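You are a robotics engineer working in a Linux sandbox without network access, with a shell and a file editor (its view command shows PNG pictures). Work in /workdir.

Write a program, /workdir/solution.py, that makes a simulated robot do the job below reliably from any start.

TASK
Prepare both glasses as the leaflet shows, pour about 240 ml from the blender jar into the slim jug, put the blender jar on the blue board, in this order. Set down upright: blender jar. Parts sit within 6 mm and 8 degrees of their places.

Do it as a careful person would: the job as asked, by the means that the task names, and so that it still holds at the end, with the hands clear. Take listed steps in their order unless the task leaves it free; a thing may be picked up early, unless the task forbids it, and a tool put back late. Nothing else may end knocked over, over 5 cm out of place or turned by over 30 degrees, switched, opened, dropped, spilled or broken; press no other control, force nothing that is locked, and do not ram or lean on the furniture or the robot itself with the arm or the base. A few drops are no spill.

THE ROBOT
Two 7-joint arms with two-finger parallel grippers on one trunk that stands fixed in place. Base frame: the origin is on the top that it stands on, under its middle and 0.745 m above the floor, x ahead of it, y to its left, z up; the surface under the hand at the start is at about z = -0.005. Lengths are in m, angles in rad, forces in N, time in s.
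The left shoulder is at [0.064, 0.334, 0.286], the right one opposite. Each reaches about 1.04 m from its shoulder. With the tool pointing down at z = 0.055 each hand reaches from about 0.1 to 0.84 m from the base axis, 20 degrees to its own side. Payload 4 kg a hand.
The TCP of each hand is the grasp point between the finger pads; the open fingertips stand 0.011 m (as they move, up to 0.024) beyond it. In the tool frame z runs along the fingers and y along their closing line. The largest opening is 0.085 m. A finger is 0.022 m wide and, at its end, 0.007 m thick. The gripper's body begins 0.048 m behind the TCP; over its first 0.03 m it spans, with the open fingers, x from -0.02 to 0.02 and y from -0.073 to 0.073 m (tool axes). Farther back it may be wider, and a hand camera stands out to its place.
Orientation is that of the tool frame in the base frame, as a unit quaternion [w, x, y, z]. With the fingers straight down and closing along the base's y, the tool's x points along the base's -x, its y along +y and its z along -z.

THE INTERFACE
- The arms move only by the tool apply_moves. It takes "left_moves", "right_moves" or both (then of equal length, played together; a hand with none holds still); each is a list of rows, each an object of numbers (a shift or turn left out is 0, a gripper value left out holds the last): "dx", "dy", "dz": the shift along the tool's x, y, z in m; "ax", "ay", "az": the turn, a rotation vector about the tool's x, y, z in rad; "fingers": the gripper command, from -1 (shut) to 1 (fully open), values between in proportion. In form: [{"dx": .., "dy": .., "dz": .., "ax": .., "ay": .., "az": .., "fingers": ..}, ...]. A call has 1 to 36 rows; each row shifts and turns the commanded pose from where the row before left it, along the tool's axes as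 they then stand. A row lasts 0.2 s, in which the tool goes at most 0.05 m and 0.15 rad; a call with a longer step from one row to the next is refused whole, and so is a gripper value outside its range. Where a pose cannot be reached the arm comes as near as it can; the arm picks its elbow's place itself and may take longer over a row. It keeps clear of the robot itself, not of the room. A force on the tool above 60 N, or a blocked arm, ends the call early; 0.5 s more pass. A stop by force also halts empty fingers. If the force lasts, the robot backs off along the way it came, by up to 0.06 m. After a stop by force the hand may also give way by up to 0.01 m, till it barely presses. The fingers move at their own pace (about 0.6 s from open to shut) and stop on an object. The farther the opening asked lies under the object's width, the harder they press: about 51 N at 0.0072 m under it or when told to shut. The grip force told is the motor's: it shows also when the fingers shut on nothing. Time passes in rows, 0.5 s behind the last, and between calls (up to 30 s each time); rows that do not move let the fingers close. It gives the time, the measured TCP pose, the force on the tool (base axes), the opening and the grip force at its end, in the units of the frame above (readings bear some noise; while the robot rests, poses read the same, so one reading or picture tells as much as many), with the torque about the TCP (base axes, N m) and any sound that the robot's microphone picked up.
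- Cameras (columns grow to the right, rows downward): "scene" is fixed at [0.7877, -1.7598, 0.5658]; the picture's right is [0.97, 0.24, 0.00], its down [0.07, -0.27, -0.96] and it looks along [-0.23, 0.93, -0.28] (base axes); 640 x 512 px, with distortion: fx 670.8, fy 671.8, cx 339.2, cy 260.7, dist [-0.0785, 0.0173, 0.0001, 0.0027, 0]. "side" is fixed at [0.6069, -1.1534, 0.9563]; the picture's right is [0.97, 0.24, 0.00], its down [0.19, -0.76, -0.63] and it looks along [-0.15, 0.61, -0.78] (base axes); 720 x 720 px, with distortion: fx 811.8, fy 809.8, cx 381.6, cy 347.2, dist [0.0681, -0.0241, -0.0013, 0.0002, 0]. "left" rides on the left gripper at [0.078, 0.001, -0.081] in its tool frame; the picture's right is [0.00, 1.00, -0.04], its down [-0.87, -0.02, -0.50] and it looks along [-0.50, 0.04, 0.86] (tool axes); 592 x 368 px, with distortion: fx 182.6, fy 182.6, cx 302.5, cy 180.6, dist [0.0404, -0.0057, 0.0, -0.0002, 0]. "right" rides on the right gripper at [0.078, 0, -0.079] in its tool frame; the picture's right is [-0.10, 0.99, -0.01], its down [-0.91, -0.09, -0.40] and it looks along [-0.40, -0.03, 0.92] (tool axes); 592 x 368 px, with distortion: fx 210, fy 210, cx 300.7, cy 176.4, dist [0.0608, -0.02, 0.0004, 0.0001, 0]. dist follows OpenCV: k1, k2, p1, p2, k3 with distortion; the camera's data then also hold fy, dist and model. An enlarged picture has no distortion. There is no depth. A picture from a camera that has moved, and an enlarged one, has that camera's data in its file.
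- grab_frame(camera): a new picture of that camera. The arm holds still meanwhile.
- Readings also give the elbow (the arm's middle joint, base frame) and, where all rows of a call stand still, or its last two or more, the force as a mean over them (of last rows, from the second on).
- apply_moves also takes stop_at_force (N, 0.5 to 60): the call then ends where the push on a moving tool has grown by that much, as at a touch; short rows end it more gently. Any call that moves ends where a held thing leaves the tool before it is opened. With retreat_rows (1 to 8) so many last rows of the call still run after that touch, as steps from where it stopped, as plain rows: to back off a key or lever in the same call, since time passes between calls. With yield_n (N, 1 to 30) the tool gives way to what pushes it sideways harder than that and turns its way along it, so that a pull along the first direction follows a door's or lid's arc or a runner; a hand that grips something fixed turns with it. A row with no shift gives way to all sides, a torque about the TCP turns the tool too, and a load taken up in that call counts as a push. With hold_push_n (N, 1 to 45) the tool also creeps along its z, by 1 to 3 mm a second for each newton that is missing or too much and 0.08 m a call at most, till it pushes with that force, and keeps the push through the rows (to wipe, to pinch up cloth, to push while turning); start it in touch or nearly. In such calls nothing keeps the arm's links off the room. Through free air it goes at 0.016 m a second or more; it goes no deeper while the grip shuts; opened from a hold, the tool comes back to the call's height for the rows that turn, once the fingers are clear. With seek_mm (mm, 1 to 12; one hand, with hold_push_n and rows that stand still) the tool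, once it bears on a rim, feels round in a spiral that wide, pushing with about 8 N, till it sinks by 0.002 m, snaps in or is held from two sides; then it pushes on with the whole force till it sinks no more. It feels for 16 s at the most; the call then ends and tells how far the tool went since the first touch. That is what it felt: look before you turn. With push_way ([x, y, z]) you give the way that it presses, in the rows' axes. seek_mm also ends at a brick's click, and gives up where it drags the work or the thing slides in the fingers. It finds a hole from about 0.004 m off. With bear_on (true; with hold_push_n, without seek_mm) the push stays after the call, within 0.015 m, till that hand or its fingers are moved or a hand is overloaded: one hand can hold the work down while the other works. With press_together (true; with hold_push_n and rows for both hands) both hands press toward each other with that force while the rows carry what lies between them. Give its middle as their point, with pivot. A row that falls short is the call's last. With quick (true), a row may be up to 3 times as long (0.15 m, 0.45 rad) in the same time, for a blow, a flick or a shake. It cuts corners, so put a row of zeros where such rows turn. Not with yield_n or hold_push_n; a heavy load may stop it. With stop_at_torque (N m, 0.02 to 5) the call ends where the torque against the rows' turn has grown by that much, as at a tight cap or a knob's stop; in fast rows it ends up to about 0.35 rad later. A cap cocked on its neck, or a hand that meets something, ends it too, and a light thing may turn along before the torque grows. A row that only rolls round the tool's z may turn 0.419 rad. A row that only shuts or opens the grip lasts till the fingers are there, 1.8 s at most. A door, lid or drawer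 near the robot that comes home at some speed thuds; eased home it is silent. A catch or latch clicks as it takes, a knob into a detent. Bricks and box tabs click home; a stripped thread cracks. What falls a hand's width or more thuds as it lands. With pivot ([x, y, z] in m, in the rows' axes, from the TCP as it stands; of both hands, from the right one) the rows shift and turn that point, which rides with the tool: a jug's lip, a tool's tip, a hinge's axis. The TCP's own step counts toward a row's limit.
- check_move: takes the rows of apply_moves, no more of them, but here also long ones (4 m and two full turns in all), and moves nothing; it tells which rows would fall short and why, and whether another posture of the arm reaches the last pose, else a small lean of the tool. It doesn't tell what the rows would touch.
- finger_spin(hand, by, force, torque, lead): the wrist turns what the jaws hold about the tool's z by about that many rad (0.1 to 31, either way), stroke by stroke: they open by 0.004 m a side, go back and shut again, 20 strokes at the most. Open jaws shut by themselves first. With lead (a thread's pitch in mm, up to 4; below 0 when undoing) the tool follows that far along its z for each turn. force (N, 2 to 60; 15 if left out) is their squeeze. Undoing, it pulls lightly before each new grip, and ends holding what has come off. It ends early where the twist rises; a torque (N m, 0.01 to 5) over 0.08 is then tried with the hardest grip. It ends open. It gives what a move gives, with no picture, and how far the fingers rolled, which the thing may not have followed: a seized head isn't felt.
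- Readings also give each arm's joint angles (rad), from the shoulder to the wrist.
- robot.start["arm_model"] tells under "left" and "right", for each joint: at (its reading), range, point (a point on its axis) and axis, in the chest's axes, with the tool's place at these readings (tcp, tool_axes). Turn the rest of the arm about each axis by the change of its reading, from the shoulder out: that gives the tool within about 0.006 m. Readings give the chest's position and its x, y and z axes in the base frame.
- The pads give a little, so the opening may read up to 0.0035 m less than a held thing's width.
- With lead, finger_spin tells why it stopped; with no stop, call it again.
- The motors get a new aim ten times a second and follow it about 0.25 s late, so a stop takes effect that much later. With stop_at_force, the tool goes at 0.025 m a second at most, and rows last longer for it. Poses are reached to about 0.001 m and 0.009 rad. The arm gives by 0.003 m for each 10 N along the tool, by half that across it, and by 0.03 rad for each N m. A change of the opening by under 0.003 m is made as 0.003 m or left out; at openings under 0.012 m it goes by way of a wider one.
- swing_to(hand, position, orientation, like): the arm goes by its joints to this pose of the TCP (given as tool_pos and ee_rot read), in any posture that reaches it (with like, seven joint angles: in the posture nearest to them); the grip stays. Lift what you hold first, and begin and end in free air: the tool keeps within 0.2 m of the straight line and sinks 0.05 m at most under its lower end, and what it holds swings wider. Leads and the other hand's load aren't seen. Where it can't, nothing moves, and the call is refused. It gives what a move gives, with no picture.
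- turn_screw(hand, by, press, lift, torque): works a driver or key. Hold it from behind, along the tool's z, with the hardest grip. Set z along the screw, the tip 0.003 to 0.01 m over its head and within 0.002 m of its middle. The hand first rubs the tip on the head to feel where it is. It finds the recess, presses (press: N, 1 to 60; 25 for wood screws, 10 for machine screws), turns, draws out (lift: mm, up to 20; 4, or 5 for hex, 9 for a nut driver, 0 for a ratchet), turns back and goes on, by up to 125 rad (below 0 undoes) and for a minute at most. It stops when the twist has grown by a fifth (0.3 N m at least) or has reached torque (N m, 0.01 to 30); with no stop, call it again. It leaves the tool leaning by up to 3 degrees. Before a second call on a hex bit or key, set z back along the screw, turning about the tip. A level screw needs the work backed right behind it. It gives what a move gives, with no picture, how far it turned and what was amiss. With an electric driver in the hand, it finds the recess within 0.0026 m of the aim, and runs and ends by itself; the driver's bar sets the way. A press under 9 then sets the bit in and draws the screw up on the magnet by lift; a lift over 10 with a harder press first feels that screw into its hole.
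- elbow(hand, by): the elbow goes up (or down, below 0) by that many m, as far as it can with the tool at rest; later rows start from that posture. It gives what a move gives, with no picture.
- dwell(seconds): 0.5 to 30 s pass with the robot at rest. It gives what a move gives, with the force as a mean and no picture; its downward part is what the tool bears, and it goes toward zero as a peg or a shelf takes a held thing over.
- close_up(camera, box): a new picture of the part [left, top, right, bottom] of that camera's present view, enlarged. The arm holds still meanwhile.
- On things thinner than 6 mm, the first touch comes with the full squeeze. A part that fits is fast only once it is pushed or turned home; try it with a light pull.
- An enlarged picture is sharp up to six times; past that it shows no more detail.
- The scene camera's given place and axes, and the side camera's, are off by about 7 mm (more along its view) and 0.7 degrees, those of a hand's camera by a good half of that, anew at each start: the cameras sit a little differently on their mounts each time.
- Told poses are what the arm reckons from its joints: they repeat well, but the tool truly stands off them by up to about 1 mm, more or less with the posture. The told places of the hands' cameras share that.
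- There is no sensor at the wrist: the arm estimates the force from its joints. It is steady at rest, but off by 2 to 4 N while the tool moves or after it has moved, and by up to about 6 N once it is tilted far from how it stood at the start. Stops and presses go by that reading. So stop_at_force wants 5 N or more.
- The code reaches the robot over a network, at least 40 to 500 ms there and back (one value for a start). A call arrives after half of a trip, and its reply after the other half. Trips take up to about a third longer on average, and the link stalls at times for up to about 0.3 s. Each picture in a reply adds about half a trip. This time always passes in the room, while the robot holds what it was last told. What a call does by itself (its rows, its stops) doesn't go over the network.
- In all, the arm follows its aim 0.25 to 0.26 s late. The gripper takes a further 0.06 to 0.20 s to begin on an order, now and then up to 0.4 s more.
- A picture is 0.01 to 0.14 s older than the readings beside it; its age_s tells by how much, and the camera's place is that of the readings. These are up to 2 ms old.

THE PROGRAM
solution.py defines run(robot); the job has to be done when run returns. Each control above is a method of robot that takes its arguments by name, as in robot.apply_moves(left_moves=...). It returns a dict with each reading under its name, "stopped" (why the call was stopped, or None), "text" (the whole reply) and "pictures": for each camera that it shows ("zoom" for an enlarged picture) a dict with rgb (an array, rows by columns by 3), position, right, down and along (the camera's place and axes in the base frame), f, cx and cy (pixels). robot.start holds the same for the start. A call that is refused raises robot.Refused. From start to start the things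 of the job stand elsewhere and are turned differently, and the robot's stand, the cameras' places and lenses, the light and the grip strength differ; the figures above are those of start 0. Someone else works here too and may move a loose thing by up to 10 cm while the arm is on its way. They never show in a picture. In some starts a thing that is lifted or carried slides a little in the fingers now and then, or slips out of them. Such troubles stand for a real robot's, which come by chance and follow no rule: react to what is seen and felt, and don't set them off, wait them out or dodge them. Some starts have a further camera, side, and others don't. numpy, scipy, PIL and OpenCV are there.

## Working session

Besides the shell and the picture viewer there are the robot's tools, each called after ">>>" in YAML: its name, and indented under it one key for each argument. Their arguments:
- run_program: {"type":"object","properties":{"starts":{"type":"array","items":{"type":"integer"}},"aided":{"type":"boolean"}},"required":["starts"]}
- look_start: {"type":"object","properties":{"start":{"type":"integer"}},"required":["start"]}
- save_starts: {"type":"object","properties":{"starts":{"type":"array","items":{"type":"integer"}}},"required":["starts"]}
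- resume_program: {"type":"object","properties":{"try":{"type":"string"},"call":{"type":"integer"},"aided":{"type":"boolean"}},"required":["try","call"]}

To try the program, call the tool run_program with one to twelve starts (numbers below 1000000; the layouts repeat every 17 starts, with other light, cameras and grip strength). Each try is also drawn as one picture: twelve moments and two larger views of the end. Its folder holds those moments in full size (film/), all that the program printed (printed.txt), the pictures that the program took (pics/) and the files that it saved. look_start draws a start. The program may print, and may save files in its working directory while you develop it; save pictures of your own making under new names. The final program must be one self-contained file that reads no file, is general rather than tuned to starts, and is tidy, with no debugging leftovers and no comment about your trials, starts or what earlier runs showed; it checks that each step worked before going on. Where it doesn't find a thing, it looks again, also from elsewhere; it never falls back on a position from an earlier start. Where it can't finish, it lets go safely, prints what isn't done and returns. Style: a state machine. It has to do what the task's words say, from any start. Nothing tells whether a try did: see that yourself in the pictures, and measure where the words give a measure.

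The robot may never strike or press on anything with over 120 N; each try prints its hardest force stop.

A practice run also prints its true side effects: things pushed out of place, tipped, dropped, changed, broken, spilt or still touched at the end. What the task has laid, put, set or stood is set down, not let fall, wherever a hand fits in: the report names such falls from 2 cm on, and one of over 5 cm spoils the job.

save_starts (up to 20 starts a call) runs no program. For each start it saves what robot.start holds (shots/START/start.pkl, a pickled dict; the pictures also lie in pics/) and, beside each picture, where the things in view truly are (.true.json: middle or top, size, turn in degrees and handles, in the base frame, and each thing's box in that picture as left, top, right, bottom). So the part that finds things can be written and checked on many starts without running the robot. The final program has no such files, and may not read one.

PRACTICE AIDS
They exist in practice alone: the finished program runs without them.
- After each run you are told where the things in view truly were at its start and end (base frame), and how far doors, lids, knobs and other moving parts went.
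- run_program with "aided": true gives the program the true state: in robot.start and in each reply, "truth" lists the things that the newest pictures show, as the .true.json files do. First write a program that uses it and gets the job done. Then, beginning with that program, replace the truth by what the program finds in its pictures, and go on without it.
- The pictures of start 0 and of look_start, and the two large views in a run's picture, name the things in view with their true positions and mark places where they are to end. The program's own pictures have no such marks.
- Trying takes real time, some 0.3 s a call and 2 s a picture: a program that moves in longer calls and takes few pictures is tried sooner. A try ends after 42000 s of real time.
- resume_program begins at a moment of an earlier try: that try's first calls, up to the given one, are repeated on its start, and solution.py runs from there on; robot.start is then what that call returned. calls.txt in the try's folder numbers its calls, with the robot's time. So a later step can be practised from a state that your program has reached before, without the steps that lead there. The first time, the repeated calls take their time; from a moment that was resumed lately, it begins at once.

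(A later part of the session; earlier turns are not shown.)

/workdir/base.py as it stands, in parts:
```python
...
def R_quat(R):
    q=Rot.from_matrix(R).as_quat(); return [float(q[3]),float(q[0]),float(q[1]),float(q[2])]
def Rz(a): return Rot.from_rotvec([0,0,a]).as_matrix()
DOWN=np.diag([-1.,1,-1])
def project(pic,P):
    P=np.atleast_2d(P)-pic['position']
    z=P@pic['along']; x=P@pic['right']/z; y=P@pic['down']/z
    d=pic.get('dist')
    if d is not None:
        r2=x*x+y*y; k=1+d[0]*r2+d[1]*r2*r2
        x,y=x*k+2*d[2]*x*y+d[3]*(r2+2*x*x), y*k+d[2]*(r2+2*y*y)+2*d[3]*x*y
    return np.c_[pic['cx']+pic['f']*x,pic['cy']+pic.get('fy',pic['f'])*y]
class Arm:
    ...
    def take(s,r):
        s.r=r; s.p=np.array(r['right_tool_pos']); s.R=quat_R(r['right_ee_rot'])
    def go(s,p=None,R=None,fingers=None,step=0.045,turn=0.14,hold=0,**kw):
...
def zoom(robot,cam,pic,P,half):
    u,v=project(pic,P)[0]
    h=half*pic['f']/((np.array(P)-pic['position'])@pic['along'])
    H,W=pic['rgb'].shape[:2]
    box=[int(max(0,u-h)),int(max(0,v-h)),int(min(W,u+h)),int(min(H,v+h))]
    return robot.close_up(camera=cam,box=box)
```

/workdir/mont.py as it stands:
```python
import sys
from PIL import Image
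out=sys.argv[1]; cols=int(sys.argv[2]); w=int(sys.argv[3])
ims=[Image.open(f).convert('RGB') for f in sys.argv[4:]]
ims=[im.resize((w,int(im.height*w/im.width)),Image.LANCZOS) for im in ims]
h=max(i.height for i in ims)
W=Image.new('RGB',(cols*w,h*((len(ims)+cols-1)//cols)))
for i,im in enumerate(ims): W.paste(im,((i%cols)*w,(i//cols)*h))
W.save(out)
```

View /workdir/tmp/m.png

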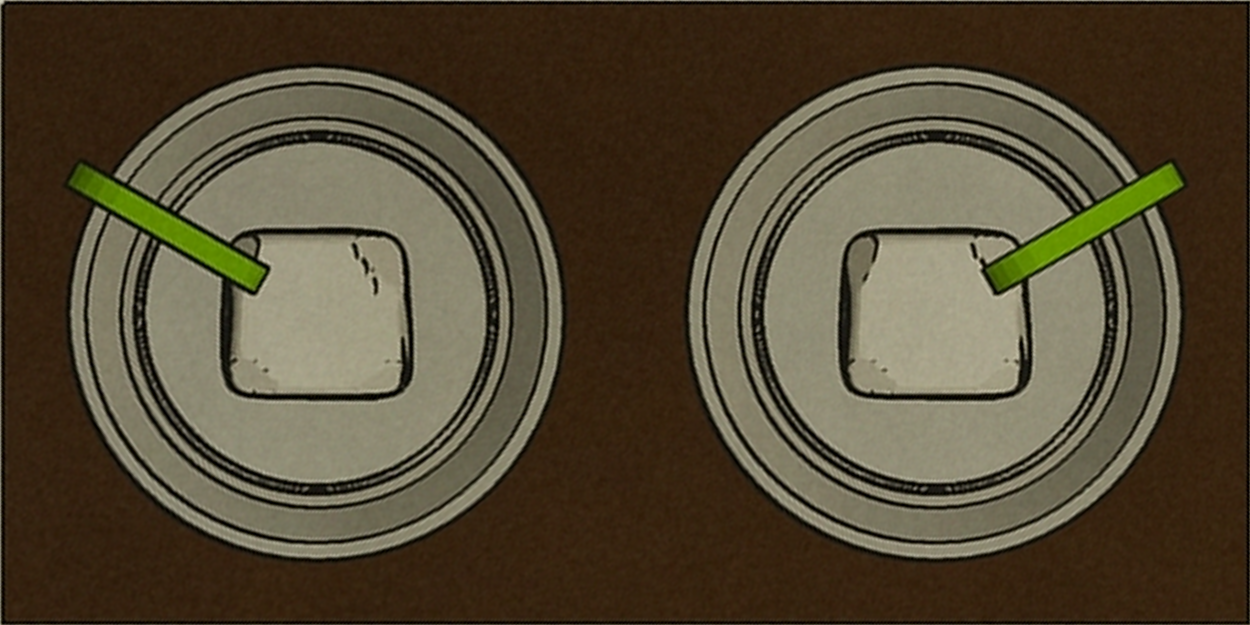

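```bash
cd /workdir; cat >> base.py <<'E'
def Rx(a): return Rot.from_rotvec([a,0,0]).as_matrix()
def Ry(a): return Rot.from_rotvec([0,a,0]).as_matrix()
rad=np.radians
def U(a): return np.array([np.cos(a),np.sin(a),0])
Z=np.array([0,0,1.])
def wrap(a): return (a+np.pi)%(2*np.pi)-np.pi
def tip(w):
    return 0.0609+np.sqrt(0.0575**2-(w/2+0.0075-0.0132)**2)+0.0445-0.1384
def azim(p): return np.arctan2(p[1]+0.33,p[0]-0.06)
def head(psi,p):
    "choose psi or psi+pi with the camera on the far side"
    return psi if abs(wrap(psi-azim(p)-np.pi))<=np.pi/2 else psi+np.pi
def things(r,name): return [t for t in r['truth'] if t['name']==name]
def near(r,name,p):
    L=things(r,name)
    return min(L,key=lambda t:np.linalg.norm(np.array(t['centre'])-p)) if L else None
def show(tag,a,name):
    t=near(a.r,name,a.p)
    print(tag,'t',a.r['time'],'p',a.p,'w',a.r['right_gripper_width'],'gf',a.r['right_grip_force'],'F',a.r['right_ft_force'],t and (t['centre'],t['yaw'],t['tilt']))
def fing(w): return float(np.clip(w/0.085*2-1,-1,1))
def swing(a,p,R,like=None):
    kw={} if like is None else {'like':like}
    r=a.robot.swing_to(hand='right',position=[float(x) for x in p],orientation=R_quat(R),**kw); a.take(r); a.cp=np.array(p,float); a.cR=R.copy()
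    if r['stopped']: print('SWING STOP',r['stopped'])
def travel(a,p,psi,lean=np.eye(3),fingers=None):
    "move with the heading turning the way joint 7 allows"
    x=a.cR[:,0]; cur=np.arctan2(-x[1],-x[0])
    c=wrap(cur-azim(a.cp)-np.pi)+azim(a.cp)+np.pi; t=wrap(psi-azim(p)-np.pi)+azim(p)+np.pi
    if abs(t-c)>2.5: a.go((a.cp+p)/2,Rz((c+t)/2)@DOWN,fingers)
    a.go(p,Rz(psi)@DOWN@lean,fingers)
E
cat base.py > solution.py; cat >> solution.py <<'E'
def run(robot):
    st=robot.start; P=st['pictures']; a=Arm(robot)
    stand=things(st,'teak glass stand')[0]; sy=rad(stand['yaw']); z0=stand['foot_top_z'][0]
    seats=[np.array([*stand['centre'][:2],z0+0.012])+k*0.062*U(sy) for k in (-1,1)]
    swing(a,[0.40,-0.5,0.3],Rz(rad(150))@DOWN,[-0.47,0.19,0,1.67,0,1.28,0])
    print(a.r['right_joint angles'])
    for t,seat,tl in zip(sorted(things(st,'steel glass saucer'),key=lambda t:t['centre'][0]),seats,(22,12)):
        c=np.array([*t['centre'][:2],z0]); out=sy-np.pi/2
        psi=head(out-np.pi/2,c); sgn=np.sign((Rz(psi)@DOWN)[:,1]@U(out))
        lean=Rx(sgn*rad(tl)); R=Rz(psi)@DOWN@lean
        off=U(out)*0.0425+Z*0.006-R[:,2]*tip(0.003)
        travel(a,c+off+Z*0.08,psi,lean,fing(0.02)); 
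        a.go(c+off-R[:,2]*0.025); a.go(c+off,stop_at_force=12,hold=2); show('at',a,t['name'])
        zoom(robot,'scene',P['scene'],a.p,0.1)
        a.go(fingers=-1); show('grip',a,t['name'])
        a.go(c+off+Z*0.05,hold=2); zoom(robot,'scene',P['scene'],a.p,0.1); show('lift',a,t['name'])
        a.go(seat+off+Z*0.04); a.go(seat+off+Z*0.01,hold=2); show('over',a,t['name'])
        a.go(seat+off-Z*0.004,step=0.001,stop_at_force=6); show('down',a,t['name'])
        a.go(fingers=fing(0.016)); show('open',a,t['name'])
        a.go(a.cp-R[:,2]*0.04); a.go(a.cp+Z*0.1); zoom(robot,'scene',P['scene'],seat,0.1); show('left',a,t['name']); print('seat',seat)
    for t,seat in zip(sorted(things(st,'juice glass'),key=lambda t:t['centre'][0]),seats):
        c=np.array([*t['centre'][:2],z0]); psi=azim(c)+np.pi
        off=Z*(0.079-0.012)
        travel(a,c+off+Z*0.09,psi,fingers=1)
        a.go(c+off+Z*0.035); a.go(c+off,stop_at_force=12,hold=2); show('at',a,t['name'])
        a.go(fingers=fing(0.066)); show('grip',a,t['name'])
        a.go(c+off+Z*0.06,hold=2); zoom(robot,'scene',P['scene'],a.p,0.1); show('lift',a,t['name'])
        a.go(seat+off+Z*0.05); a.go(seat+off+Z*0.01,hold=2); show('over',a,t['name'])
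        a.go(seat+off-Z*0.004,step=0.001,stop_at_force=6); show('down',a,t['name'])
        a.go(fingers=1); show('open',a,t['name'])
        a.go(a.cp+Z*0.08); zoom(robot,'scene',P['scene'],seat+Z*0.04,0.1); show('left',a,t['name']); print('seat',seat)
    for t,seat,dep in zip(sorted(things(st,'big ice cube'),key=lambda t:t['centre'][0]),seats,(0.010,0.015)):
        c=np.array(t['centre']); psi=head(rad(t['yaw']),c)
        g=near(a.r,'juice glass',seat); gc=np.array([*g['centre'][:2],g['foot_top_z'][1]])
        off=Z*(0.015-dep+tip(0.034))
        travel(a,c+Z*0.14,psi,fingers=fing(0.05))
        a.go(c+off+Z*0.02); a.go(c+off,stop_at_force=12,hold=2); zoom(robot,'scene',P['scene'],a.p,0.1); show('at',a,t['name'])
        a.go(fingers=fing(0.029)); show('grip',a,t['name'])
        a.go(c+Z*0.14,hold=2); show('lift',a,t['name'])
        travel(a,gc+off+Z*0.025,head(sy,gc)); a.go(hold=2);  zoom(robot,'scene',P['scene'],gc,0.12); show('over',a,t['name'])
        a.go(gc+Z*(tip(0.034)-0.01),stop_at_force=8)
        a.go(gc+off-Z*0.06,step=0.001,stop_at_force=5); show('down',a,t['name']); print('rim',gc)
        zoom(robot,'scene',P['scene'],gc,0.08); robot.grab_frame(camera='right')
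        zoom(robot,'side',P['side'],gc,0.17)
        a.go(a.cp+Z*0.005)
        a.go(fingers=fing(0.037)); show('open',a,t['name'])
        a.go(a.cp+Z*0.08); zoom(robot,'side',P['side'],seat+Z*0.04,0.17); show('left',a,t['name']); show('left',a,'juice glass')
    for t,seat,ang in zip(sorted(things(st,'lime wheel'),key=lambda t:t['centre'][0]),seats[::-1],(30,150)):
        c=np.array(t['centre']); psi=head(rad(t['yaw']),c)
        a.r=robot.grab_frame(camera='side')
        g=near(a.r,'juice glass',seat); gc=np.array([*g['centre'][:2],g['foot_top_z'][1]])
        off=Z*(0.006+tip(0.006))
        travel(a,c+Z*0.13,psi,fingers=fing(0.025))
        a.go(c+off+Z*0.025); a.go(c+off,stop_at_force=12,hold=2); show('at',a,t['name'])
        a.go(fingers=fing(0.003)); show('grip',a,t['name'])
        a.go(c+off+Z*0.03,step=0.004,hold=2); show('lift',a,t['name']);  zoom(robot,'scene',P['scene'],a.p-Z*0.03,0.07); robot.grab_frame(camera='right')
        a.go(c+Z*0.13)
        goal=gc+0.035*U(sy+rad(ang))
        travel(a,goal+off+Z*0.035,head(sy+rad(ang),gc)); zoom(robot,'scene',P['scene'],goal,0.08); a.go(hold=2); show('over',a,t['name'])
        a.go(goal+off-Z*0.006,step=0.0015,stop_at_force=6); show('down',a,t['name']); print('goal',goal)
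        a.go(fingers=fing(0.02)); show('open',a,t['name'])
        a.go(a.cp+Z*0.06); zoom(robot,'side',P['side'],seat+Z*0.05,0.1); show('left',a,t['name']); show('left',a,'juice glass')
E
```

```text
(no output)
```

>>> run_program:
  starts: [0]
  aided: true

```text
start 0: the program ran to its end; ended at 186 s after 121 calls; force stops 0; side effects: none; picture: runs/004_start0/film.png
truly, at the start (base frame, m): teak glass stand middle [0.495, -0.567, 0.015], turned -46.0 degrees; steel glass saucer middle [0.329, -0.613, 0.016], turned 149.0 degrees; juice glass middle [0.403, -0.371, 0.046], turned -48.0 degrees; big ice cube middle [0.431, -0.733, 0.026], turned 97.0 degrees; lime wheel middle [0.266, -0.385, 0.043], turned -136.0 degrees; steel glass saucer middle [0.242, -0.499, 0.016], turned 26.0 degrees; juice glass middle [0.576, -0.788, 0.046], turned -6.0 degrees; big ice cube middle [0.502, -0.741, 0.026], turned 24.0 degrees; lime wheel middle [0.312, -0.34, 0.043], turned -136.0 degrees; blender jar middle [0.702, -0.66, 0.064], turned 172.0 degrees; slim jug middle [0.622, -0.522, 0.075], turned 143.0 degrees; blue board middle [0.481, -0.581, 0.001], turned -46.0 degrees; basket middle [0.441, 0.072, 0.01], turned 134.0 degrees; napkin middle [0.29, -0.076, 0.01], its own corners [[0.307, -0.128, -0.004], [0.215, -0.087, 0.018], [0.233, -0.087, 0.009], [0.383, -0.077, -0.004]], 29% lying open; juice leaflet middle [0.642, -0.266, 0.128], turned -38.0 degrees
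truly, at the end (base frame, m): teak glass stand middle [0.498, -0.563, 0.015], turned -47.0 degrees; steel glass saucer middle [0.54, -0.609, 0.028], turned 150.0 degrees; juice glass middle [0.456, -0.516, 0.062], turned -52.0 degrees; big ice cube middle [0.466, -0.754, 0.028], turned 150.0 degrees; lime wheel middle [0.571, -0.621, 0.097], turned 164.0 degrees; steel glass saucer middle [0.455, -0.516, 0.028], turned 45.0 degrees; juice glass middle [0.538, -0.61, 0.062], turned -6.0 degrees; big ice cube middle [0.541, -0.617, 0.042], turned -44.0 degrees; lime wheel middle [0.448, -0.483, 0.097], turned 104.0 degrees; blender jar middle [0.702, -0.659, 0.064], turned 172.0 degrees; slim jug middle [0.622, -0.522, 0.075], turned 143.0 degrees; blue board middle [0.481, -0.581, 0.001], turned -46.0 degrees; small steel cup middle [0.289, -0.363, 0.027], turned -46.0 degrees; juice leaflet middle [0.642, -0.266, 0.128], turned -38.0 degrees; oval ice dish middle [0.467, -0.734, 0.013], turned -7.0 degrees; basket middle [0.441, 0.072, 0.01], turned 134.0 degrees
truly, parts that move: yellow sweet box right front ear turns from 90 (shut) to 0 (open) degrees: -0 at the start, -0 to -0 on the way, -0 at the end
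, 0)
STOP stopped in row 34 (right hand): the force on the tool changed by as much as was asked; the commanded pose now lies on the row's line, as far along as the tool got
down t 129.7 p [ 0.5375 -0.6108  0.0858] w 0.0326 gf 19.9 F [-0.4, 1.0, 0.5] ([0.54, -0.613, 0.064], -46.0, 0)
rim [ 0.539 -0.61   0.102]
open t 132.6 p [ 0.5375 -0.6105  0.0908] w 0.0368 gf 0.1 F [1.7, 0.5, -0.6] ([0.541, -0.617, 0.042], -44.0, 0)
left t 133.6 p [ 0.5375 -0.6108  0.171 ] w 0.0368 gf 0.1 F [0.9, 1.4, -0.3] ([0.541, -0.617, 0.042], -44.0, 0)
left t 133.6 p [ 0.5375 -0.6108  0.171 ] w 0.0368 gf 0.1 F [0.9, 1.4, -0.3] ([0.537, -0.61, 0.062], -6.0, 0)
at t 143.2 p [ 0.2657 -0.3855  0.0743] w 0.025 gf 0.0 F [1.0, 0.3, 0.6] ([0.266, -0.385, 0.043], -136.0, 0)
grip t 144.2 p [ 0.2658 -0.3855  0.0743] w 0.0061 gf 49.7 F [1.1, 0.3, 0.7] ([0.266, -0.385, 0.043], -136.0, 0)
lift t 146.8 p [ 0.2658 -0.386   0.1047] w 0.0061 gf 50.8 F [1.0, 0.4, -0.5] ([0.266, -0.386, 0.074], -136.0, 0)
over t 152.8 p [ 0.5702 -0.6202  0.1693] w 0.0061 gf 50.4 F [1.8, -0.1, 0.0] ([0.571, -0.621, 0.138], 164.0, 0)
down t 159.0 p [ 0.5706 -0.6206  0.1281] w 0.0061 gf 49.9 F [0.8, 0.4, 2.5] ([0.571, -0.621, 0.097], 164.0, 0)
goal [ 0.57064416 -0.61964731  0.102     ]
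open t 160.0 p [ 0.5702 -0.6196  0.1269] w 0.0198 gf 0.1 F [-0.3, 0.2, 1.2] ([0.571, -0.621, 0.097], 164.0, 0)
left t 161.0 p [ 0.57   -0.6201  0.1877] w 0.0198 gf 0.1 F [0.6, 0.4, 0.3] ([0.571, -0.621, 0.097], 164.0, 0)
left t 161.0 p [ 0.57   -0.6201  0.1877] w 0.0198 gf 0.1 F [0.6, 0.4, 0.3] ([0.538, -0.61, 0.062], -6.0, 0)
at t 167.7 p [ 0.3114 -0.3404  0.0749] w 0.025 gf 0.0 F [0.9, 0.4, 1.9] ([0.312, -0.34, 0.043], -136.0, 0)
grip t 168.8 p [ 0.3115 -0.3404  0.0748] w 0.0061 gf 19.5 F [1.0, 0.3, 1.8] ([0.312, -0.34, 0.043], -136.0, 0)
lift t 171.4 p [ 0.3118 -0.341   0.1052] w 0.0061 gf 19.6 F [0.7, 0.9, 0.6] ([0.312, -0.341, 0.074], -136.0, 0)
over t 177.8 p [ 0.4466 -0.4818  0.1679] w 0.0061 gf 20.5 F [0.8, 0.9, 0.3] ([0.447, -0.482, 0.136], 104.0, 0)
down t 184.1 p [ 0.447  -0.482   0.1287] w 0.0061 gf 20.2 F [0.6, 0.4, 5.4] ([0.447, -0.482, 0.097], 104.0, 0)
goal [ 0.44653273 -0.48103965  0.102     ]
open t 185.1 p [ 0.4467 -0.4821  0.1256] w 0.0198 gf 0.0 F [1.5, -0.3, 0.9] ([0.448, -0.483, 0.097], 104.0, 0)
left t 186.2 p [ 0.4466 -0.482   0.1864] w 0.0198 gf 0.1 F [1.6, -0.1, -0.4] ([0.448, -0.483, 0.097], 104.0, 0)
left t 186.2 p [ 0.4466 -0.482   0.1864] w 0.0198 gf 0.1 F [1.6, -0.1, -0.4] ([0.456, -0.516, 0.062], -52.0, 0)
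```

```bash
cd /workdir; head -58 runs/004_start0/printed.txt | sed 's/STOP stopped in row \([0-9]*\) (right hand): the force on the tool changed.*/STOP force \1/'; ls runs/004_start0/pics/*.png | tr '\n' ' ' | sed 's#runs/004_start0/pics/##g'; p=runs/004_start0/pics; python3 mont.py tmp/m.png 4 420 $(ls $p/*zoom.png | head -20)
```

```text
[-0.461, 0.19, 0.009, 1.67, -0.003, 1.285, -0.049]
at t 13.8 p [ 0.2049 -0.5343  0.0357] w 0.0205 gf 0.0 F [0.0, 0.6, 1.0] ([0.242, -0.499, 0.016], 26.0, 0)
grip t 15.2 p [ 0.2049 -0.5344  0.0374] w 0.007 gf 50.0 F [1.7, 0.6, 6.0] ([0.242, -0.499, 0.017], 25.0, 1)
lift t 16.6 p [ 0.2043 -0.5348  0.0857] w 0.0045 gf 47.8 F [0.8, 0.9, 0.5] ([0.239, -0.502, 0.054], 24.0, 15)
over t 20.4 p [ 0.4135 -0.5595  0.0617] w 0.0051 gf 48.3 F [-0.9, 0.0, 8.9] ([0.45, -0.525, 0.034], 25.0, 10)
down t 24.0 p [ 0.4145 -0.5601  0.0501] w 0.0067 gf 49.6 F [-1.8, -0.1, 13.2] ([0.452, -0.524, 0.029], 26.0, 2)
open t 26.0 p [ 0.4149 -0.5598  0.0516] w 0.016 gf 0.0 F [0.8, 0.7, -0.3] ([0.452, -0.523, 0.028], 26.0, 0)
left t 28.9 p [ 0.4041 -0.5682  0.1807] w 0.016 gf 0.1 F [0.7, 1.8, -0.1] ([0.452, -0.523, 0.028], 26.0, 0)
seat [ 0.45193118 -0.52240093  0.019     ]
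at t 34.3 p [ 0.2955 -0.6446  0.0374] w 0.0198 gf 0.0 F [0.6, 0.7, 0.2] ([0.329, -0.613, 0.016], 149.0, 0)
grip t 35.7 p [ 0.296  -0.6451  0.0396] w 0.0083 gf 51.3 F [0.2, 1.7, 5.4] ([0.331, -0.612, 0.017], 149.0, 2)
lift t 37.1 p [ 0.2956 -0.6453  0.0869] w 0.0045 gf 47.5 F [1.0, 0.8, -0.4] ([0.326, -0.616, 0.046], 148.0, 25)
over t 40.9 p [ 0.5039 -0.6472  0.0645] w 0.0064 gf 49.3 F [-0.1, -1.6, 8.3] ([0.538, -0.614, 0.034], 149.0, 10)
down t 44.5 p [ 0.5042 -0.6472  0.0527] w 0.0077 gf 50.9 F [-0.4, -0.6, 10.5] ([0.539, -0.613, 0.029], 149.0, 1)
open t 47.1 p [ 0.5045 -0.6472  0.0546] w 0.016 gf 0.0 F [0.4, 0.4, 1.6] ([0.54, -0.611, 0.028], 150.0, 0)
left t 49.3 p [ 0.4983 -0.6498  0.1849] w 0.016 gf 0.1 F [2.7, 1.1, 0.7] ([0.54, -0.611, 0.028], 150.0, 0)
seat [ 0.53806882 -0.61159907  0.019     ]
at t 55.1 p [ 0.4026 -0.3705  0.0745] w 0.0851 gf 0.0 F [1.3, 0.5, 1.1] ([0.404, -0.371, 0.046], -48.0, 0)
grip t 56.6 p [ 0.4027 -0.3705  0.0746] w 0.072 gf 30.1 F [1.0, -0.3, 0.0] ([0.403, -0.371, 0.046], -48.0, 0)
lift t 58.0 p [ 0.4028 -0.3699  0.1347] w 0.072 gf 29.8 F [1.1, 0.4, 0.0] ([0.404, -0.37, 0.107], -48.0, 0)
over t 62.3 p [ 0.4518 -0.5216  0.096 ] w 0.072 gf 29.5 F [0.9, -0.6, -0.3] ([0.453, -0.522, 0.068], -48.0, 0)
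STOP force 10
down t 64.9 p [ 0.4526 -0.5218  0.0906] w 0.072 gf 29.8 F [0.7, 0.8, 2.4] ([0.453, -0.522, 0.062], -48.0, 0)
open t 65.9 p [ 0.4526 -0.5218  0.0906] w 0.0851 gf 0.1 F [0.9, 0.7, 2.1] ([0.453, -0.522, 0.062], -48.0, 0)
left t 66.9 p [ 0.4519 -0.5215  0.1711] w 0.0851 gf 0.0 F [0.0, -0.3, 1.0] ([0.453, -0.522, 0.062], -48.0, 0)
seat [ 0.45193118 -0.52240093  0.019     ]
at t 72.8 p [ 0.5749 -0.7876  0.073 ] w 0.0851 gf 0.0 F [1.7, 0.5, 2.0] ([0.576, -0.788, 0.046], -6.0, 0)
grip t 73.9 p [ 0.575  -0.7876  0.0733] w 0.0723 gf 39.6 F [2.1, 0.5, 1.7] ([0.576, -0.788, 0.046], -6.0, 0)
lift t 75.3 p [ 0.5749 -0.7877  0.1335] w 0.0723 gf 39.6 F [1.5, -0.2, -0.8] ([0.576, -0.788, 0.106], -6.0, 0)
over t 78.5 p [ 0.5369 -0.6118  0.0957] w 0.0723 gf 39.6 F [1.2, 0.6, -0.8] ([0.538, -0.612, 0.069], -6.0, 0)
STOP force 11
down t 81.2 p [ 0.5373 -0.6116  0.0895] w 0.0723 gf 39.9 F [0.1, -0.5, 1.4] ([0.538, -0.613, 0.062], -6.0, 0)
open t 82.3 p [ 0.5373 -0.6116  0.0894] w 0.0851 gf 0.0 F [0.2, -0.6, 1.2] ([0.539, -0.613, 0.062], -6.0, 0)
left t 84.0 p [ 0.5371 -0.611   0.1685] w 0.0851 gf 0.1 F [1.5, 0.8, 1.5] ([0.539, -0.613, 0.062], -6.0, 0)
seat [ 0.53806882 -0.61159907  0.019     ]
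at t 89.9 p [ 0.4304 -0.7321  0.0544] w 0.0506 gf 0.0 F [0.7, -0.3, 0.6] ([0.431, -0.733, 0.026], 97.0, 0)
grip t 91.5 p [ 0.4304 -0.7322  0.0546] w 0.0323 gf 19.0 F [0.8, -0.2, 0.6] ([0.431, -0.733, 0.026], 98.0, 0)
lift t 93.2 p [ 0.4307 -0.732   0.1656] w 0.0323 gf 18.9 F [1.6, -0.2, 1.1] ([0.431, -0.733, 0.137], 98.0, 0)
STOP stopped in row 3 (right hand): the held thing left the tool; the commanded pose is now the measured one
over t 95.7 p [ 0.4395 -0.6478  0.1617] w 0.0275 gf 0.0 F [0.3, -1.4, 1.4] ([0.499, -0.728, 0.026], 20.0, 0)
STOP force 3
STOP force 2
down t 102.6 p [ 0.4517 -0.5416  0.1251] w 0.0275 gf 0.4 F [0.5, 1.3, 1.4] ([0.499, -0.728, 0.026], 20.0, 0)
rim [ 0.453 -0.522  0.102]
open t 105.0 p [ 0.4509 -0.5422  0.1299] w 0.0368 gf 0.0 F [0.8, -0.6, 2.3] ([0.499, -0.728, 0.026], 20.0, 0)
left t 106.0 p [ 0.4505 -0.5425  0.2101] w 0.0368 gf 0.1 F [1.7, 1.8, 1.4] ([0.499, -0.728, 0.026], 20.0, 0)
left t 106.0 p [ 0.4505 -0.5425  0.2101] w 0.0368 gf 0.1 F [1.7, 1.8, 1.4] ([0.455, -0.515, 0.062], -52.0, 0)
at t 112.4 p [ 0.5012 -0.7413  0.0477] w 0.0496 gf 0.0 F [2.2, 0.6, 1.3] ([0.503, -0.734, 0.026], 21.0, 0)
grip t 114.1 p [ 0.5012 -0.7413  0.0476] w 0.0326 gf 19.6 F [0.8, 0.8, 1.6] ([0.504, -0.74, 0.026], 24.0, 0)
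lift t 116.5 p [ 0.5005 -0.7417  0.1635] w 0.0326 gf 19.9 F [1.1, 1.1, 1.0] ([0.503, -0.74, 0.142], 24.0, 0)
over t 120.2 p [ 0.5376 -0.6106  0.1493] w 0.0326 gf 19.8 F [1.7, -0.1, 1.3] ([0.54, -0.613, 0.128], -46.0, 0)
STOP force 34
down t 129.7 p [ 0.5375 -0.6108  0.0858] w 0.0326 gf 19.9 F [-0.4, 1.0, 0.5] ([0.54, -0.613, 0.064], -46.0, 0)
rim [ 0.539 -0.61   0.102]
open t 132.6 p [ 0.5375 -0.6105  0.0908] w 0.0368 gf 0.1 F [1.7, 0.5, -0.6] ([0.541, -0.617, 0.042], -44.0, 0)
left t 133.6 p [ 0.5375 -0.6108  0.171 ] w 0.0368 gf 0.1 F [0.9, 1.4, -0.3] ([0.541, -0.617, 0.042], -44.0, 0)
left t 133.6 p [ 0.5375 -0.6108  0.171 ] w 0.0368 gf 0.1 F [0.9, 1.4, -0.3] ([0.537, -0.61, 0.062], -6.0, 0)
at t 143.2 p [ 0.2657 -0.3855  0.0743] w 0.025 gf 0.0 F [1.0, 0.3, 0.6] ([0.266, -0.385, 0.043], -136.0, 0)
000_left.png 000_right.png 000_scene.png 000_side.png 007_zoom.png 010_zoom.png 019_zoom.png 024_zoom.png 028_zoom.png 036_zoom.png 044_zoom.png 051_zoom.png 059_zoom.png 066_zoom.png 071_zoom.png 077_zoom.png 081_zoom.png 082_right.png 083_zoom.png 087_zoom.png 092_zoom.png 098_zoom.png 102_zoom.png 103_right.png 104_zoom.png 108_zoom.png 109_side.png 117_zoom.png 118_right.png 121_zoom.png 127_zoom.png 128_side.png 135_zoom.png 136_right.png 139_zoom.png 145_zoom.png 
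```

View /workdir/tmp/m.png

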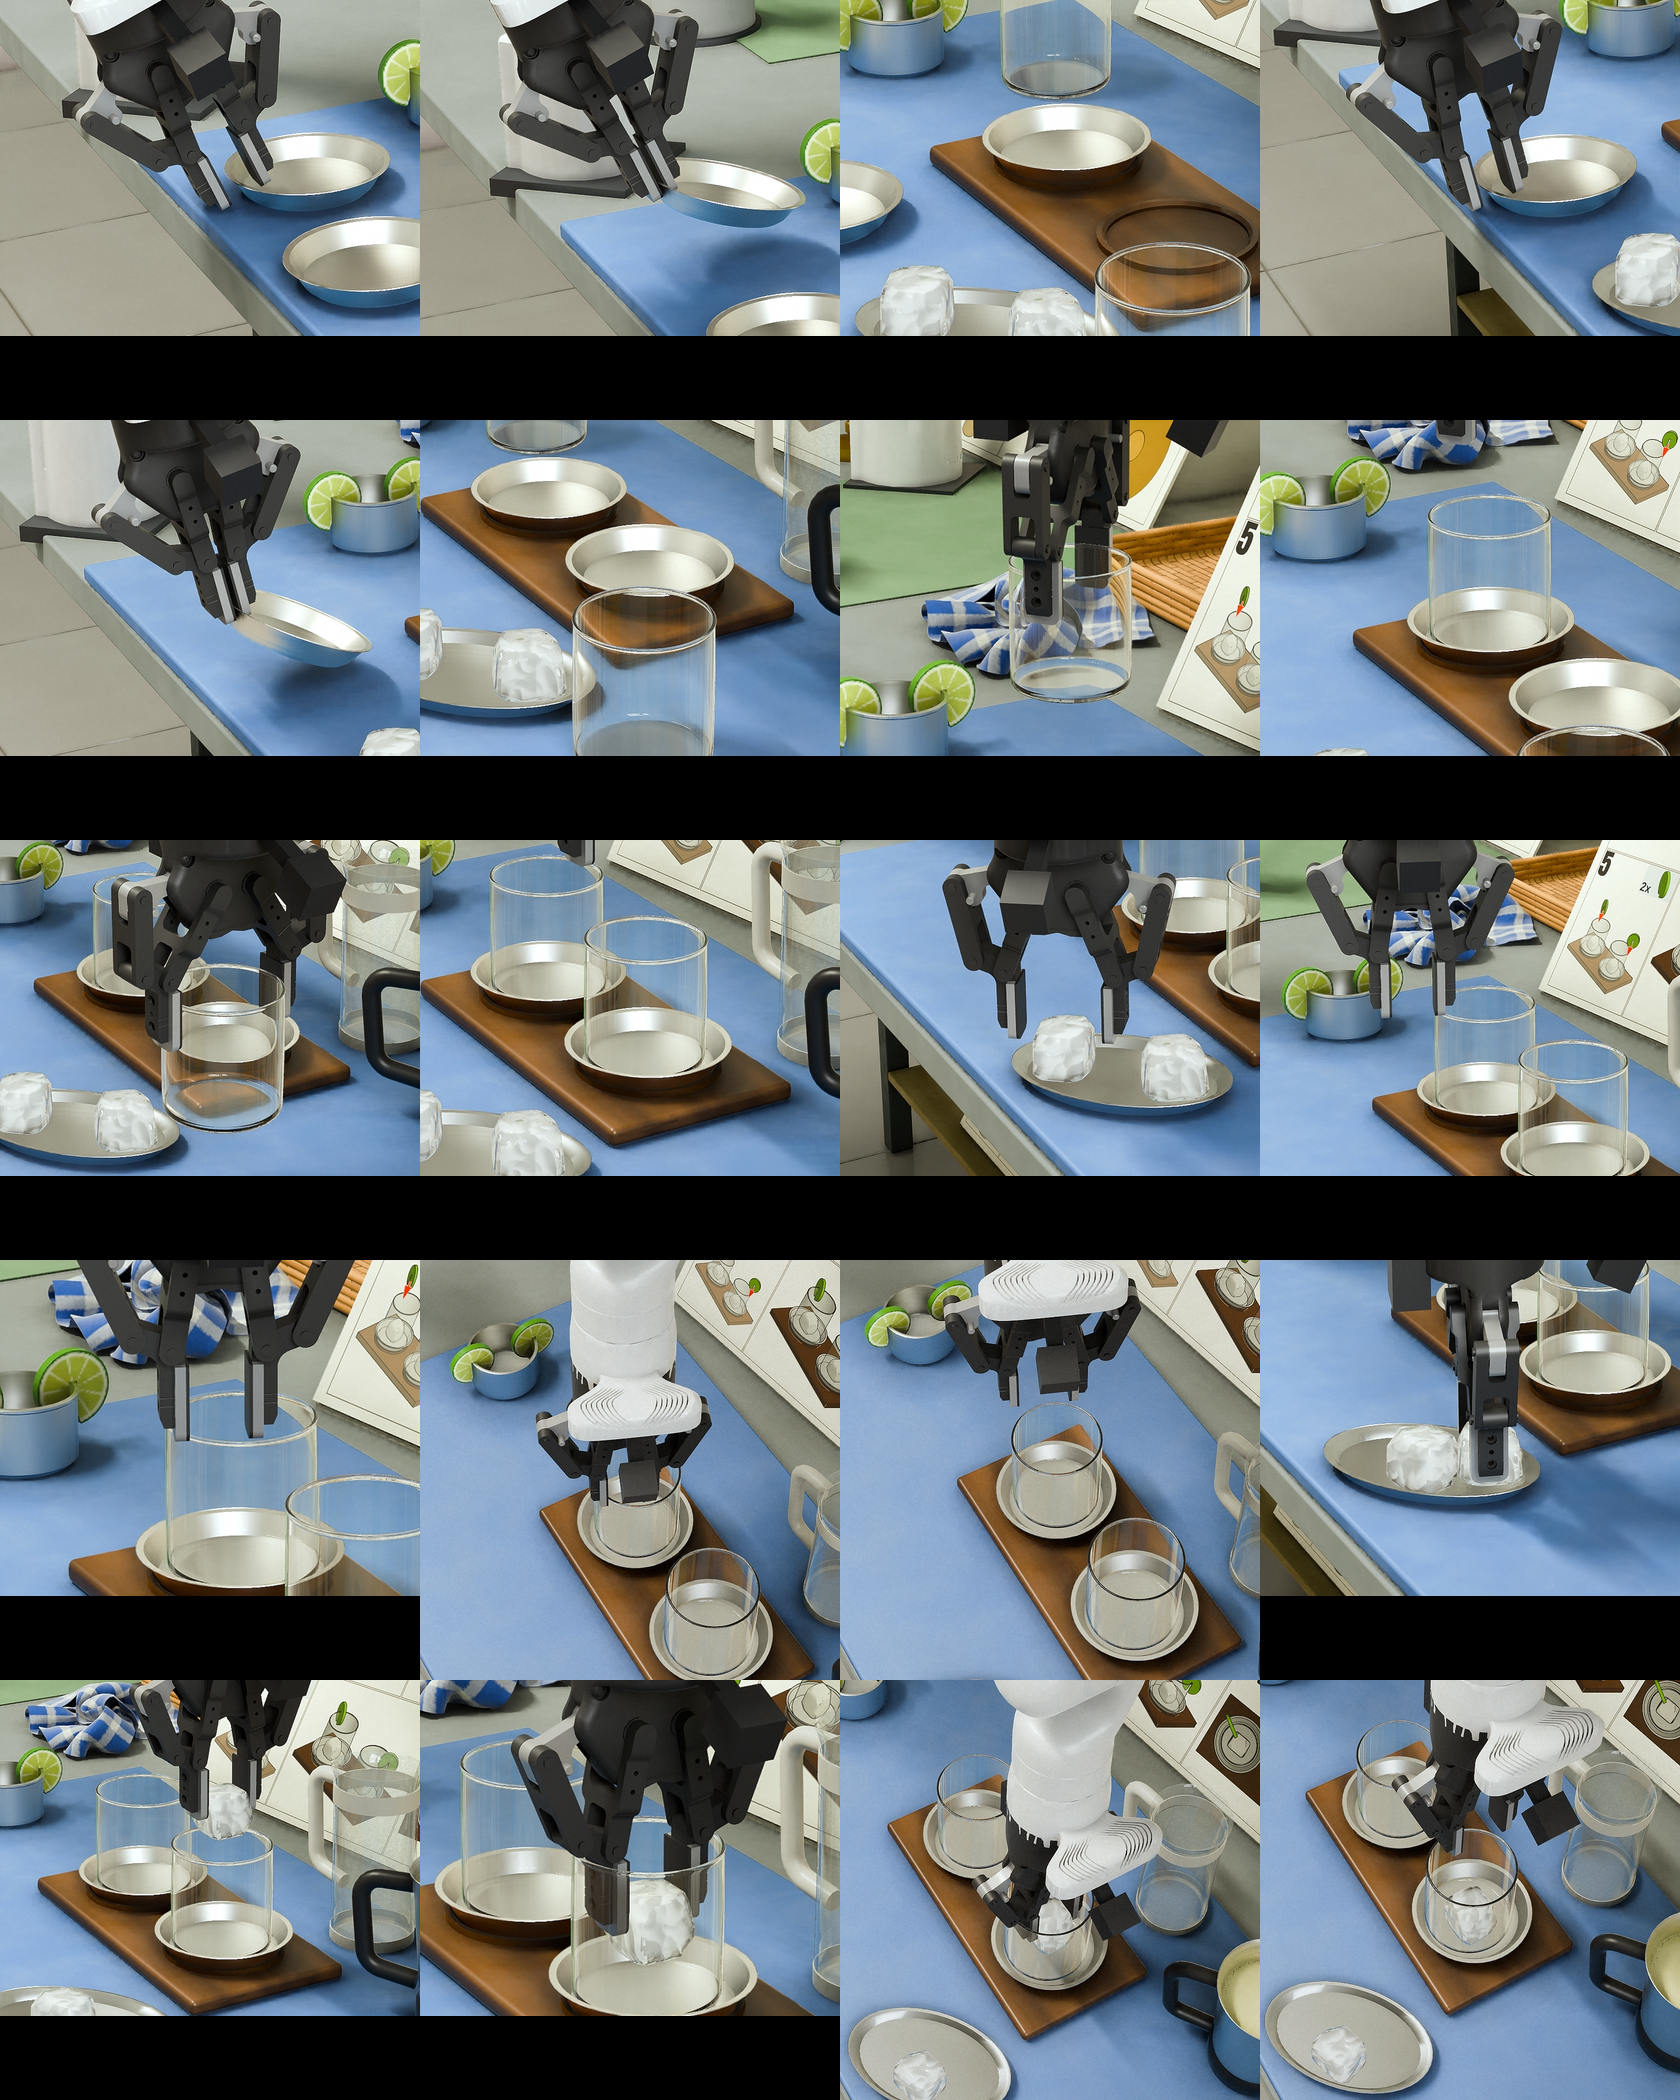

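```bash
cd /workdir; cat > dv.py <<'E'
import json,cv2,numpy as np,glob,os
np.set_printoptions(suppress=True,precision=4,linewidth=170)
def load(f):
    f=f.replace('.png','').replace('.json','')
    d=json.load(open(f+'.json'))
    for k in ('position','right','down','along','dist'):
        if k in d: d[k]=np.array(d[k],float)
    d['rgb']=cv2.imread(f+'.png')[...,::-1].copy()
    return d
def save(f,rgb): cv2.imwrite(f,np.ascontiguousarray(rgb[...,::-1]) if rgb.ndim==3 else rgb)
E
cat > g1.py <<'E'
from dv import *; from base import *
p=load('runs/002_start0/pics/007_zoom')
outs=[]
for c,yaw,d in (([0.702,-0.66,0.007],172,0.0205),([0.622,-0.522,0.007],143,0.0195)):
    c=np.array(c)-d*U(rad(yaw))
    v=c-p['position']; v[2]=0; v/=np.linalg.norm(v); e=np.array([v[1],-v[0],0])
    k=5000
    xs=np.arange(-0.10,0.06,1/k); zs=np.arange(0.17,-0.03,-1/k)
    G=c+xs[None,:,None]*e+zs[:,None,None]*Z
    uv=project(p,G.reshape(-1,3)).reshape(len(zs),len(xs),2).astype(np.float32)
    im=cv2.remap(p['rgb'],uv[...,0],uv[...,1],cv2.INTER_CUBIC)
    im[::50,::5]=(255,0,0); im[::5,::50]=(255,0,0)
    outs.append(im); print(np.degrees(np.arctan2(e[1],e[0])), np.degrees(np.arctan2(p['position'][2]-0.07,np.linalg.norm((c-p['position'])[:2]))))
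save('tmp/m.png',np.hstack(outs))
E
python3 g1.py
```

```text
3.4119109736592694 24.283972745719698
6.980884637789115 21.869808961186504
```

View /workdir/tmp/m.png

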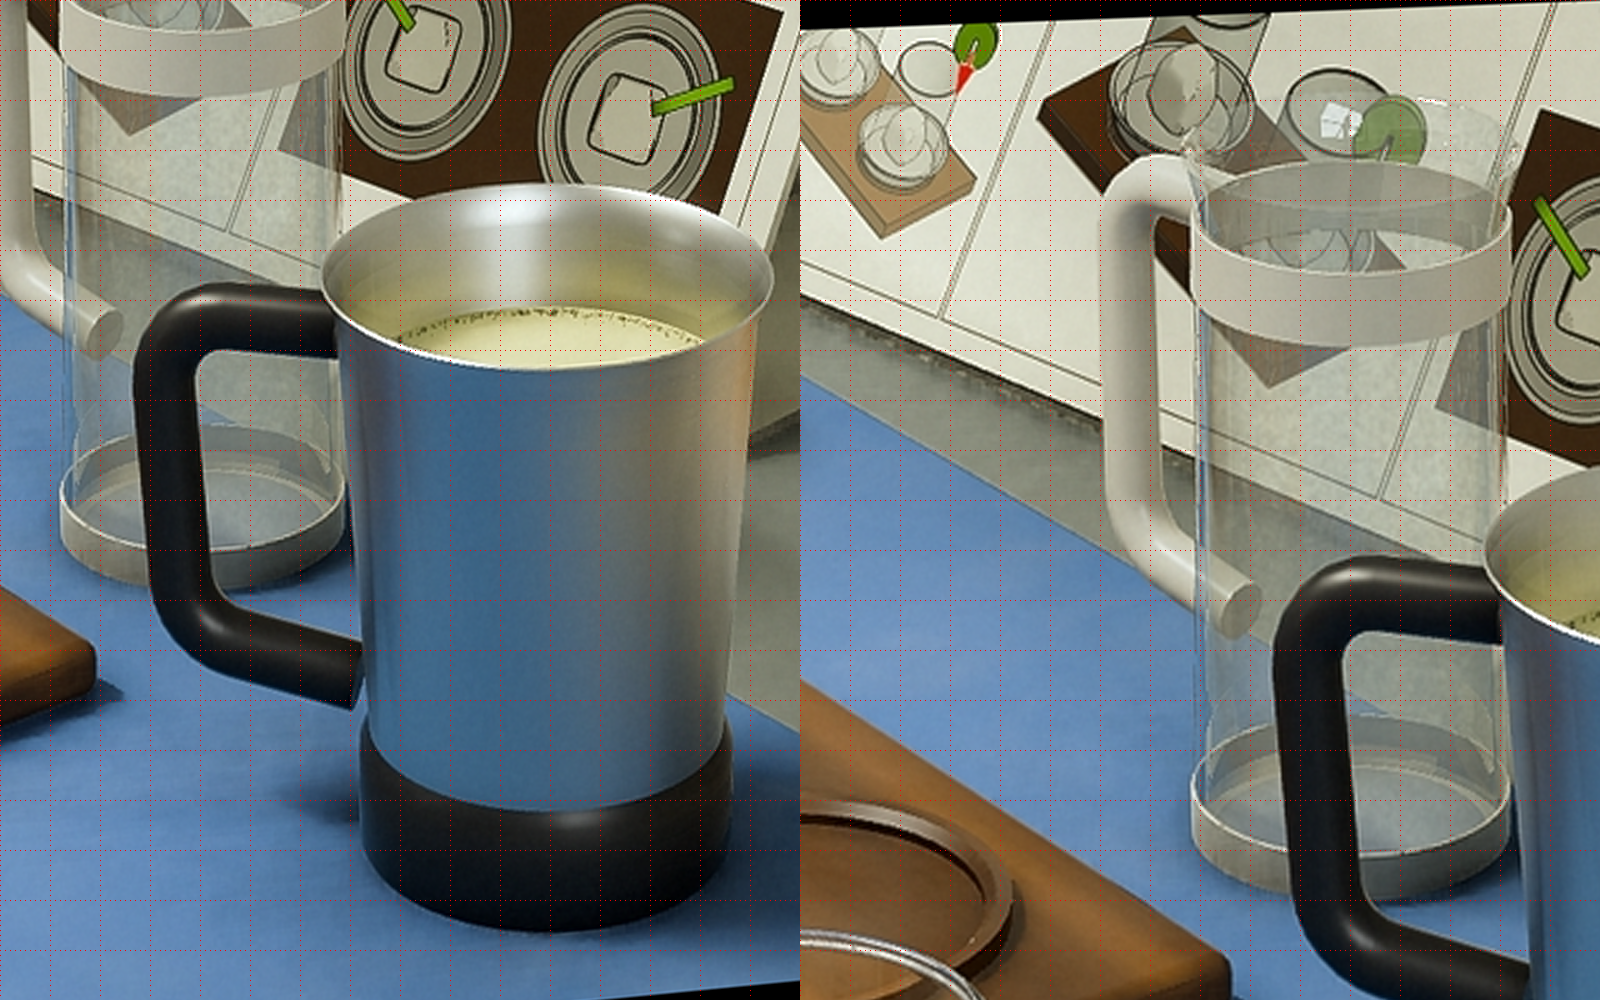

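```bash
cd /workdir; cat base.py > solution.py; cat >> solution.py <<'E'
def run(robot):
    st=robot.start; P=st['pictures']; a=Arm(robot)
    stand=things(st,'teak glass stand')[0]; sy=rad(stand['yaw']); z0=stand['foot_top_z'][0]
    swing(a,[0.40,-0.5,0.3],Rz(rad(150))@DOWN,[-0.47,0.19,0,1.67,0,1.28,0])
    t=sorted(things(st,'big ice cube'),key=lambda t:t['centre'][0])[0]
    for dep,w in ((0.018,0.029),(0.015,0.029),(0.015,0.02),(0.012,0.029),(0.010,0.029)):
        c=np.array(t['centre']); psi=head(rad(t['yaw']),c)
        off=Z*(0.015-dep+tip(0.034))
        travel(a,c+Z*0.07,psi,fingers=fing(0.05))
        a.go(c+off,step=0.01,hold=2); show('at %g %g'%(dep,w),a,t['name'])
        a.go(fingers=fing(w)); show('grip',a,t['name'])
        a.go(c+off+Z*0.01,hold=2); show('lift',a,t['name'])
        for k in range(2):
            a.take(robot.dwell(seconds=6)); show('hold',a,t['name'])
        a.go(c+off+Z*0.001,hold=2)
        a.go(fingers=fing(0.05)); show('open',a,t['name']); t=near(a.r,t['name'],c)
    a.go(a.cp+Z*0.15)
    j=things(st,'blender jar')[0]; h=rad(j['yaw']); J=np.array([*j['centre'][:2],z0])-0.0205*U(h)
    g=things(st,'slim jug')[0]; G=np.array([*g['centre'][:2],z0])-0.0195*U(rad(g['yaw']))
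    g0=np.array([0.072,0,0.094])
    travel(a,J+Rz(h)@g0+Z*0.10,h,fingers=fing(0.04))
    a.go(J+Rz(h)@g0+Z*0.045); a.go(J+Rz(h)@g0,stop_at_force=10,hold=2)
    zoom(robot,'scene',P['scene'],a.p,0.12)
    a.go(fingers=-1); show('grip',a,'blender jar')
    a.go(a.cp+Z*0.03,step=0.004,hold=3); show('lift',a,'blender jar'); print(a.r['text'])
    zoom(robot,'scene',P['scene'],a.p,0.12); robot.grab_frame(camera='right')
    a.take(robot.dwell(seconds=6)); show('hold',a,'blender jar')
    for k in range(1,11):
        hh=h+rad(142)*k/10; RJ=Rz(hh)@Ry(-rad(10)*k/10)
        a.go(J+Z*0.03+RJ@g0+(G-J)*0.25*k/10,RJ@DOWN,step=0.008,turn=0.06)
    show('turned',a,'blender jar'); print(a.r['right_joint angles'])
    lip=np.array([-0.045,0,0.113])
    def pose(th,up,back):
        RJ=Rz(hh)@Ry(-rad(th)); L=G+Z*(0.136+up)+U(hh)*back
        return L+RJ@(g0-lip),RJ@DOWN
    a.go(*pose(15,0.035,0.05),step=0.008,turn=0.03); show('near',a,'blender jar')
    for th in (20,24,27,30,33,36,40,44,48,52,56,59,62,65,68):
        up=np.interp(th,[20,35,70],[0.035,0.032,0.018]); back=max(0.016,0.034+0.008/np.cos(rad(th+5))-up*np.tan(rad(th+5)))
        a.go(*pose(th,up,back),step=0.004,turn=0.012); show('tilt %d'%th,a,'blender jar')
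        zoom(robot,'scene',P['scene'],G+Z*0.11,0.13)
        a.take(robot.dwell(seconds=2)); print(a.r['right_mean force'],a.r['right_wrist_torque'],[ (k,v) for k,v in a.r.items() if 'sound' in k or 'hear' in k])
        zoom(robot,'scene',P['scene'],G+Z*0.075,0.085)
    a.go(*pose(45,0.035,0.02),turn=0.05); a.go(*pose(15,0.035,0.05),turn=0.05)
    a.go(J+Z*0.03+RJ@g0+(G-J)*0.25,RJ@DOWN,step=0.015)
    for k in (8,6,4,2,0):
        hh=h+rad(142)*k/10; RJ=Rz(hh)@Ry(-rad(10)*k/10)
        a.go(J+Z*0.03+RJ@g0+(G-J)*0.25*k/10,RJ@DOWN,step=0.015,turn=0.1)
    a.go(a.cp-Z*0.035,step=0.002,stop_at_force=6); show('down',a,'blender jar')
    a.go(fingers=fing(0.04)); a.go(a.cp+Z*0.1); show('left',a,'blender jar'); print(things(a.r,'slim jug'))
    zoom(robot,'side',P['side'],(J+G)/2+Z*0.1,0.14)
E
```

```text
(no output)
```

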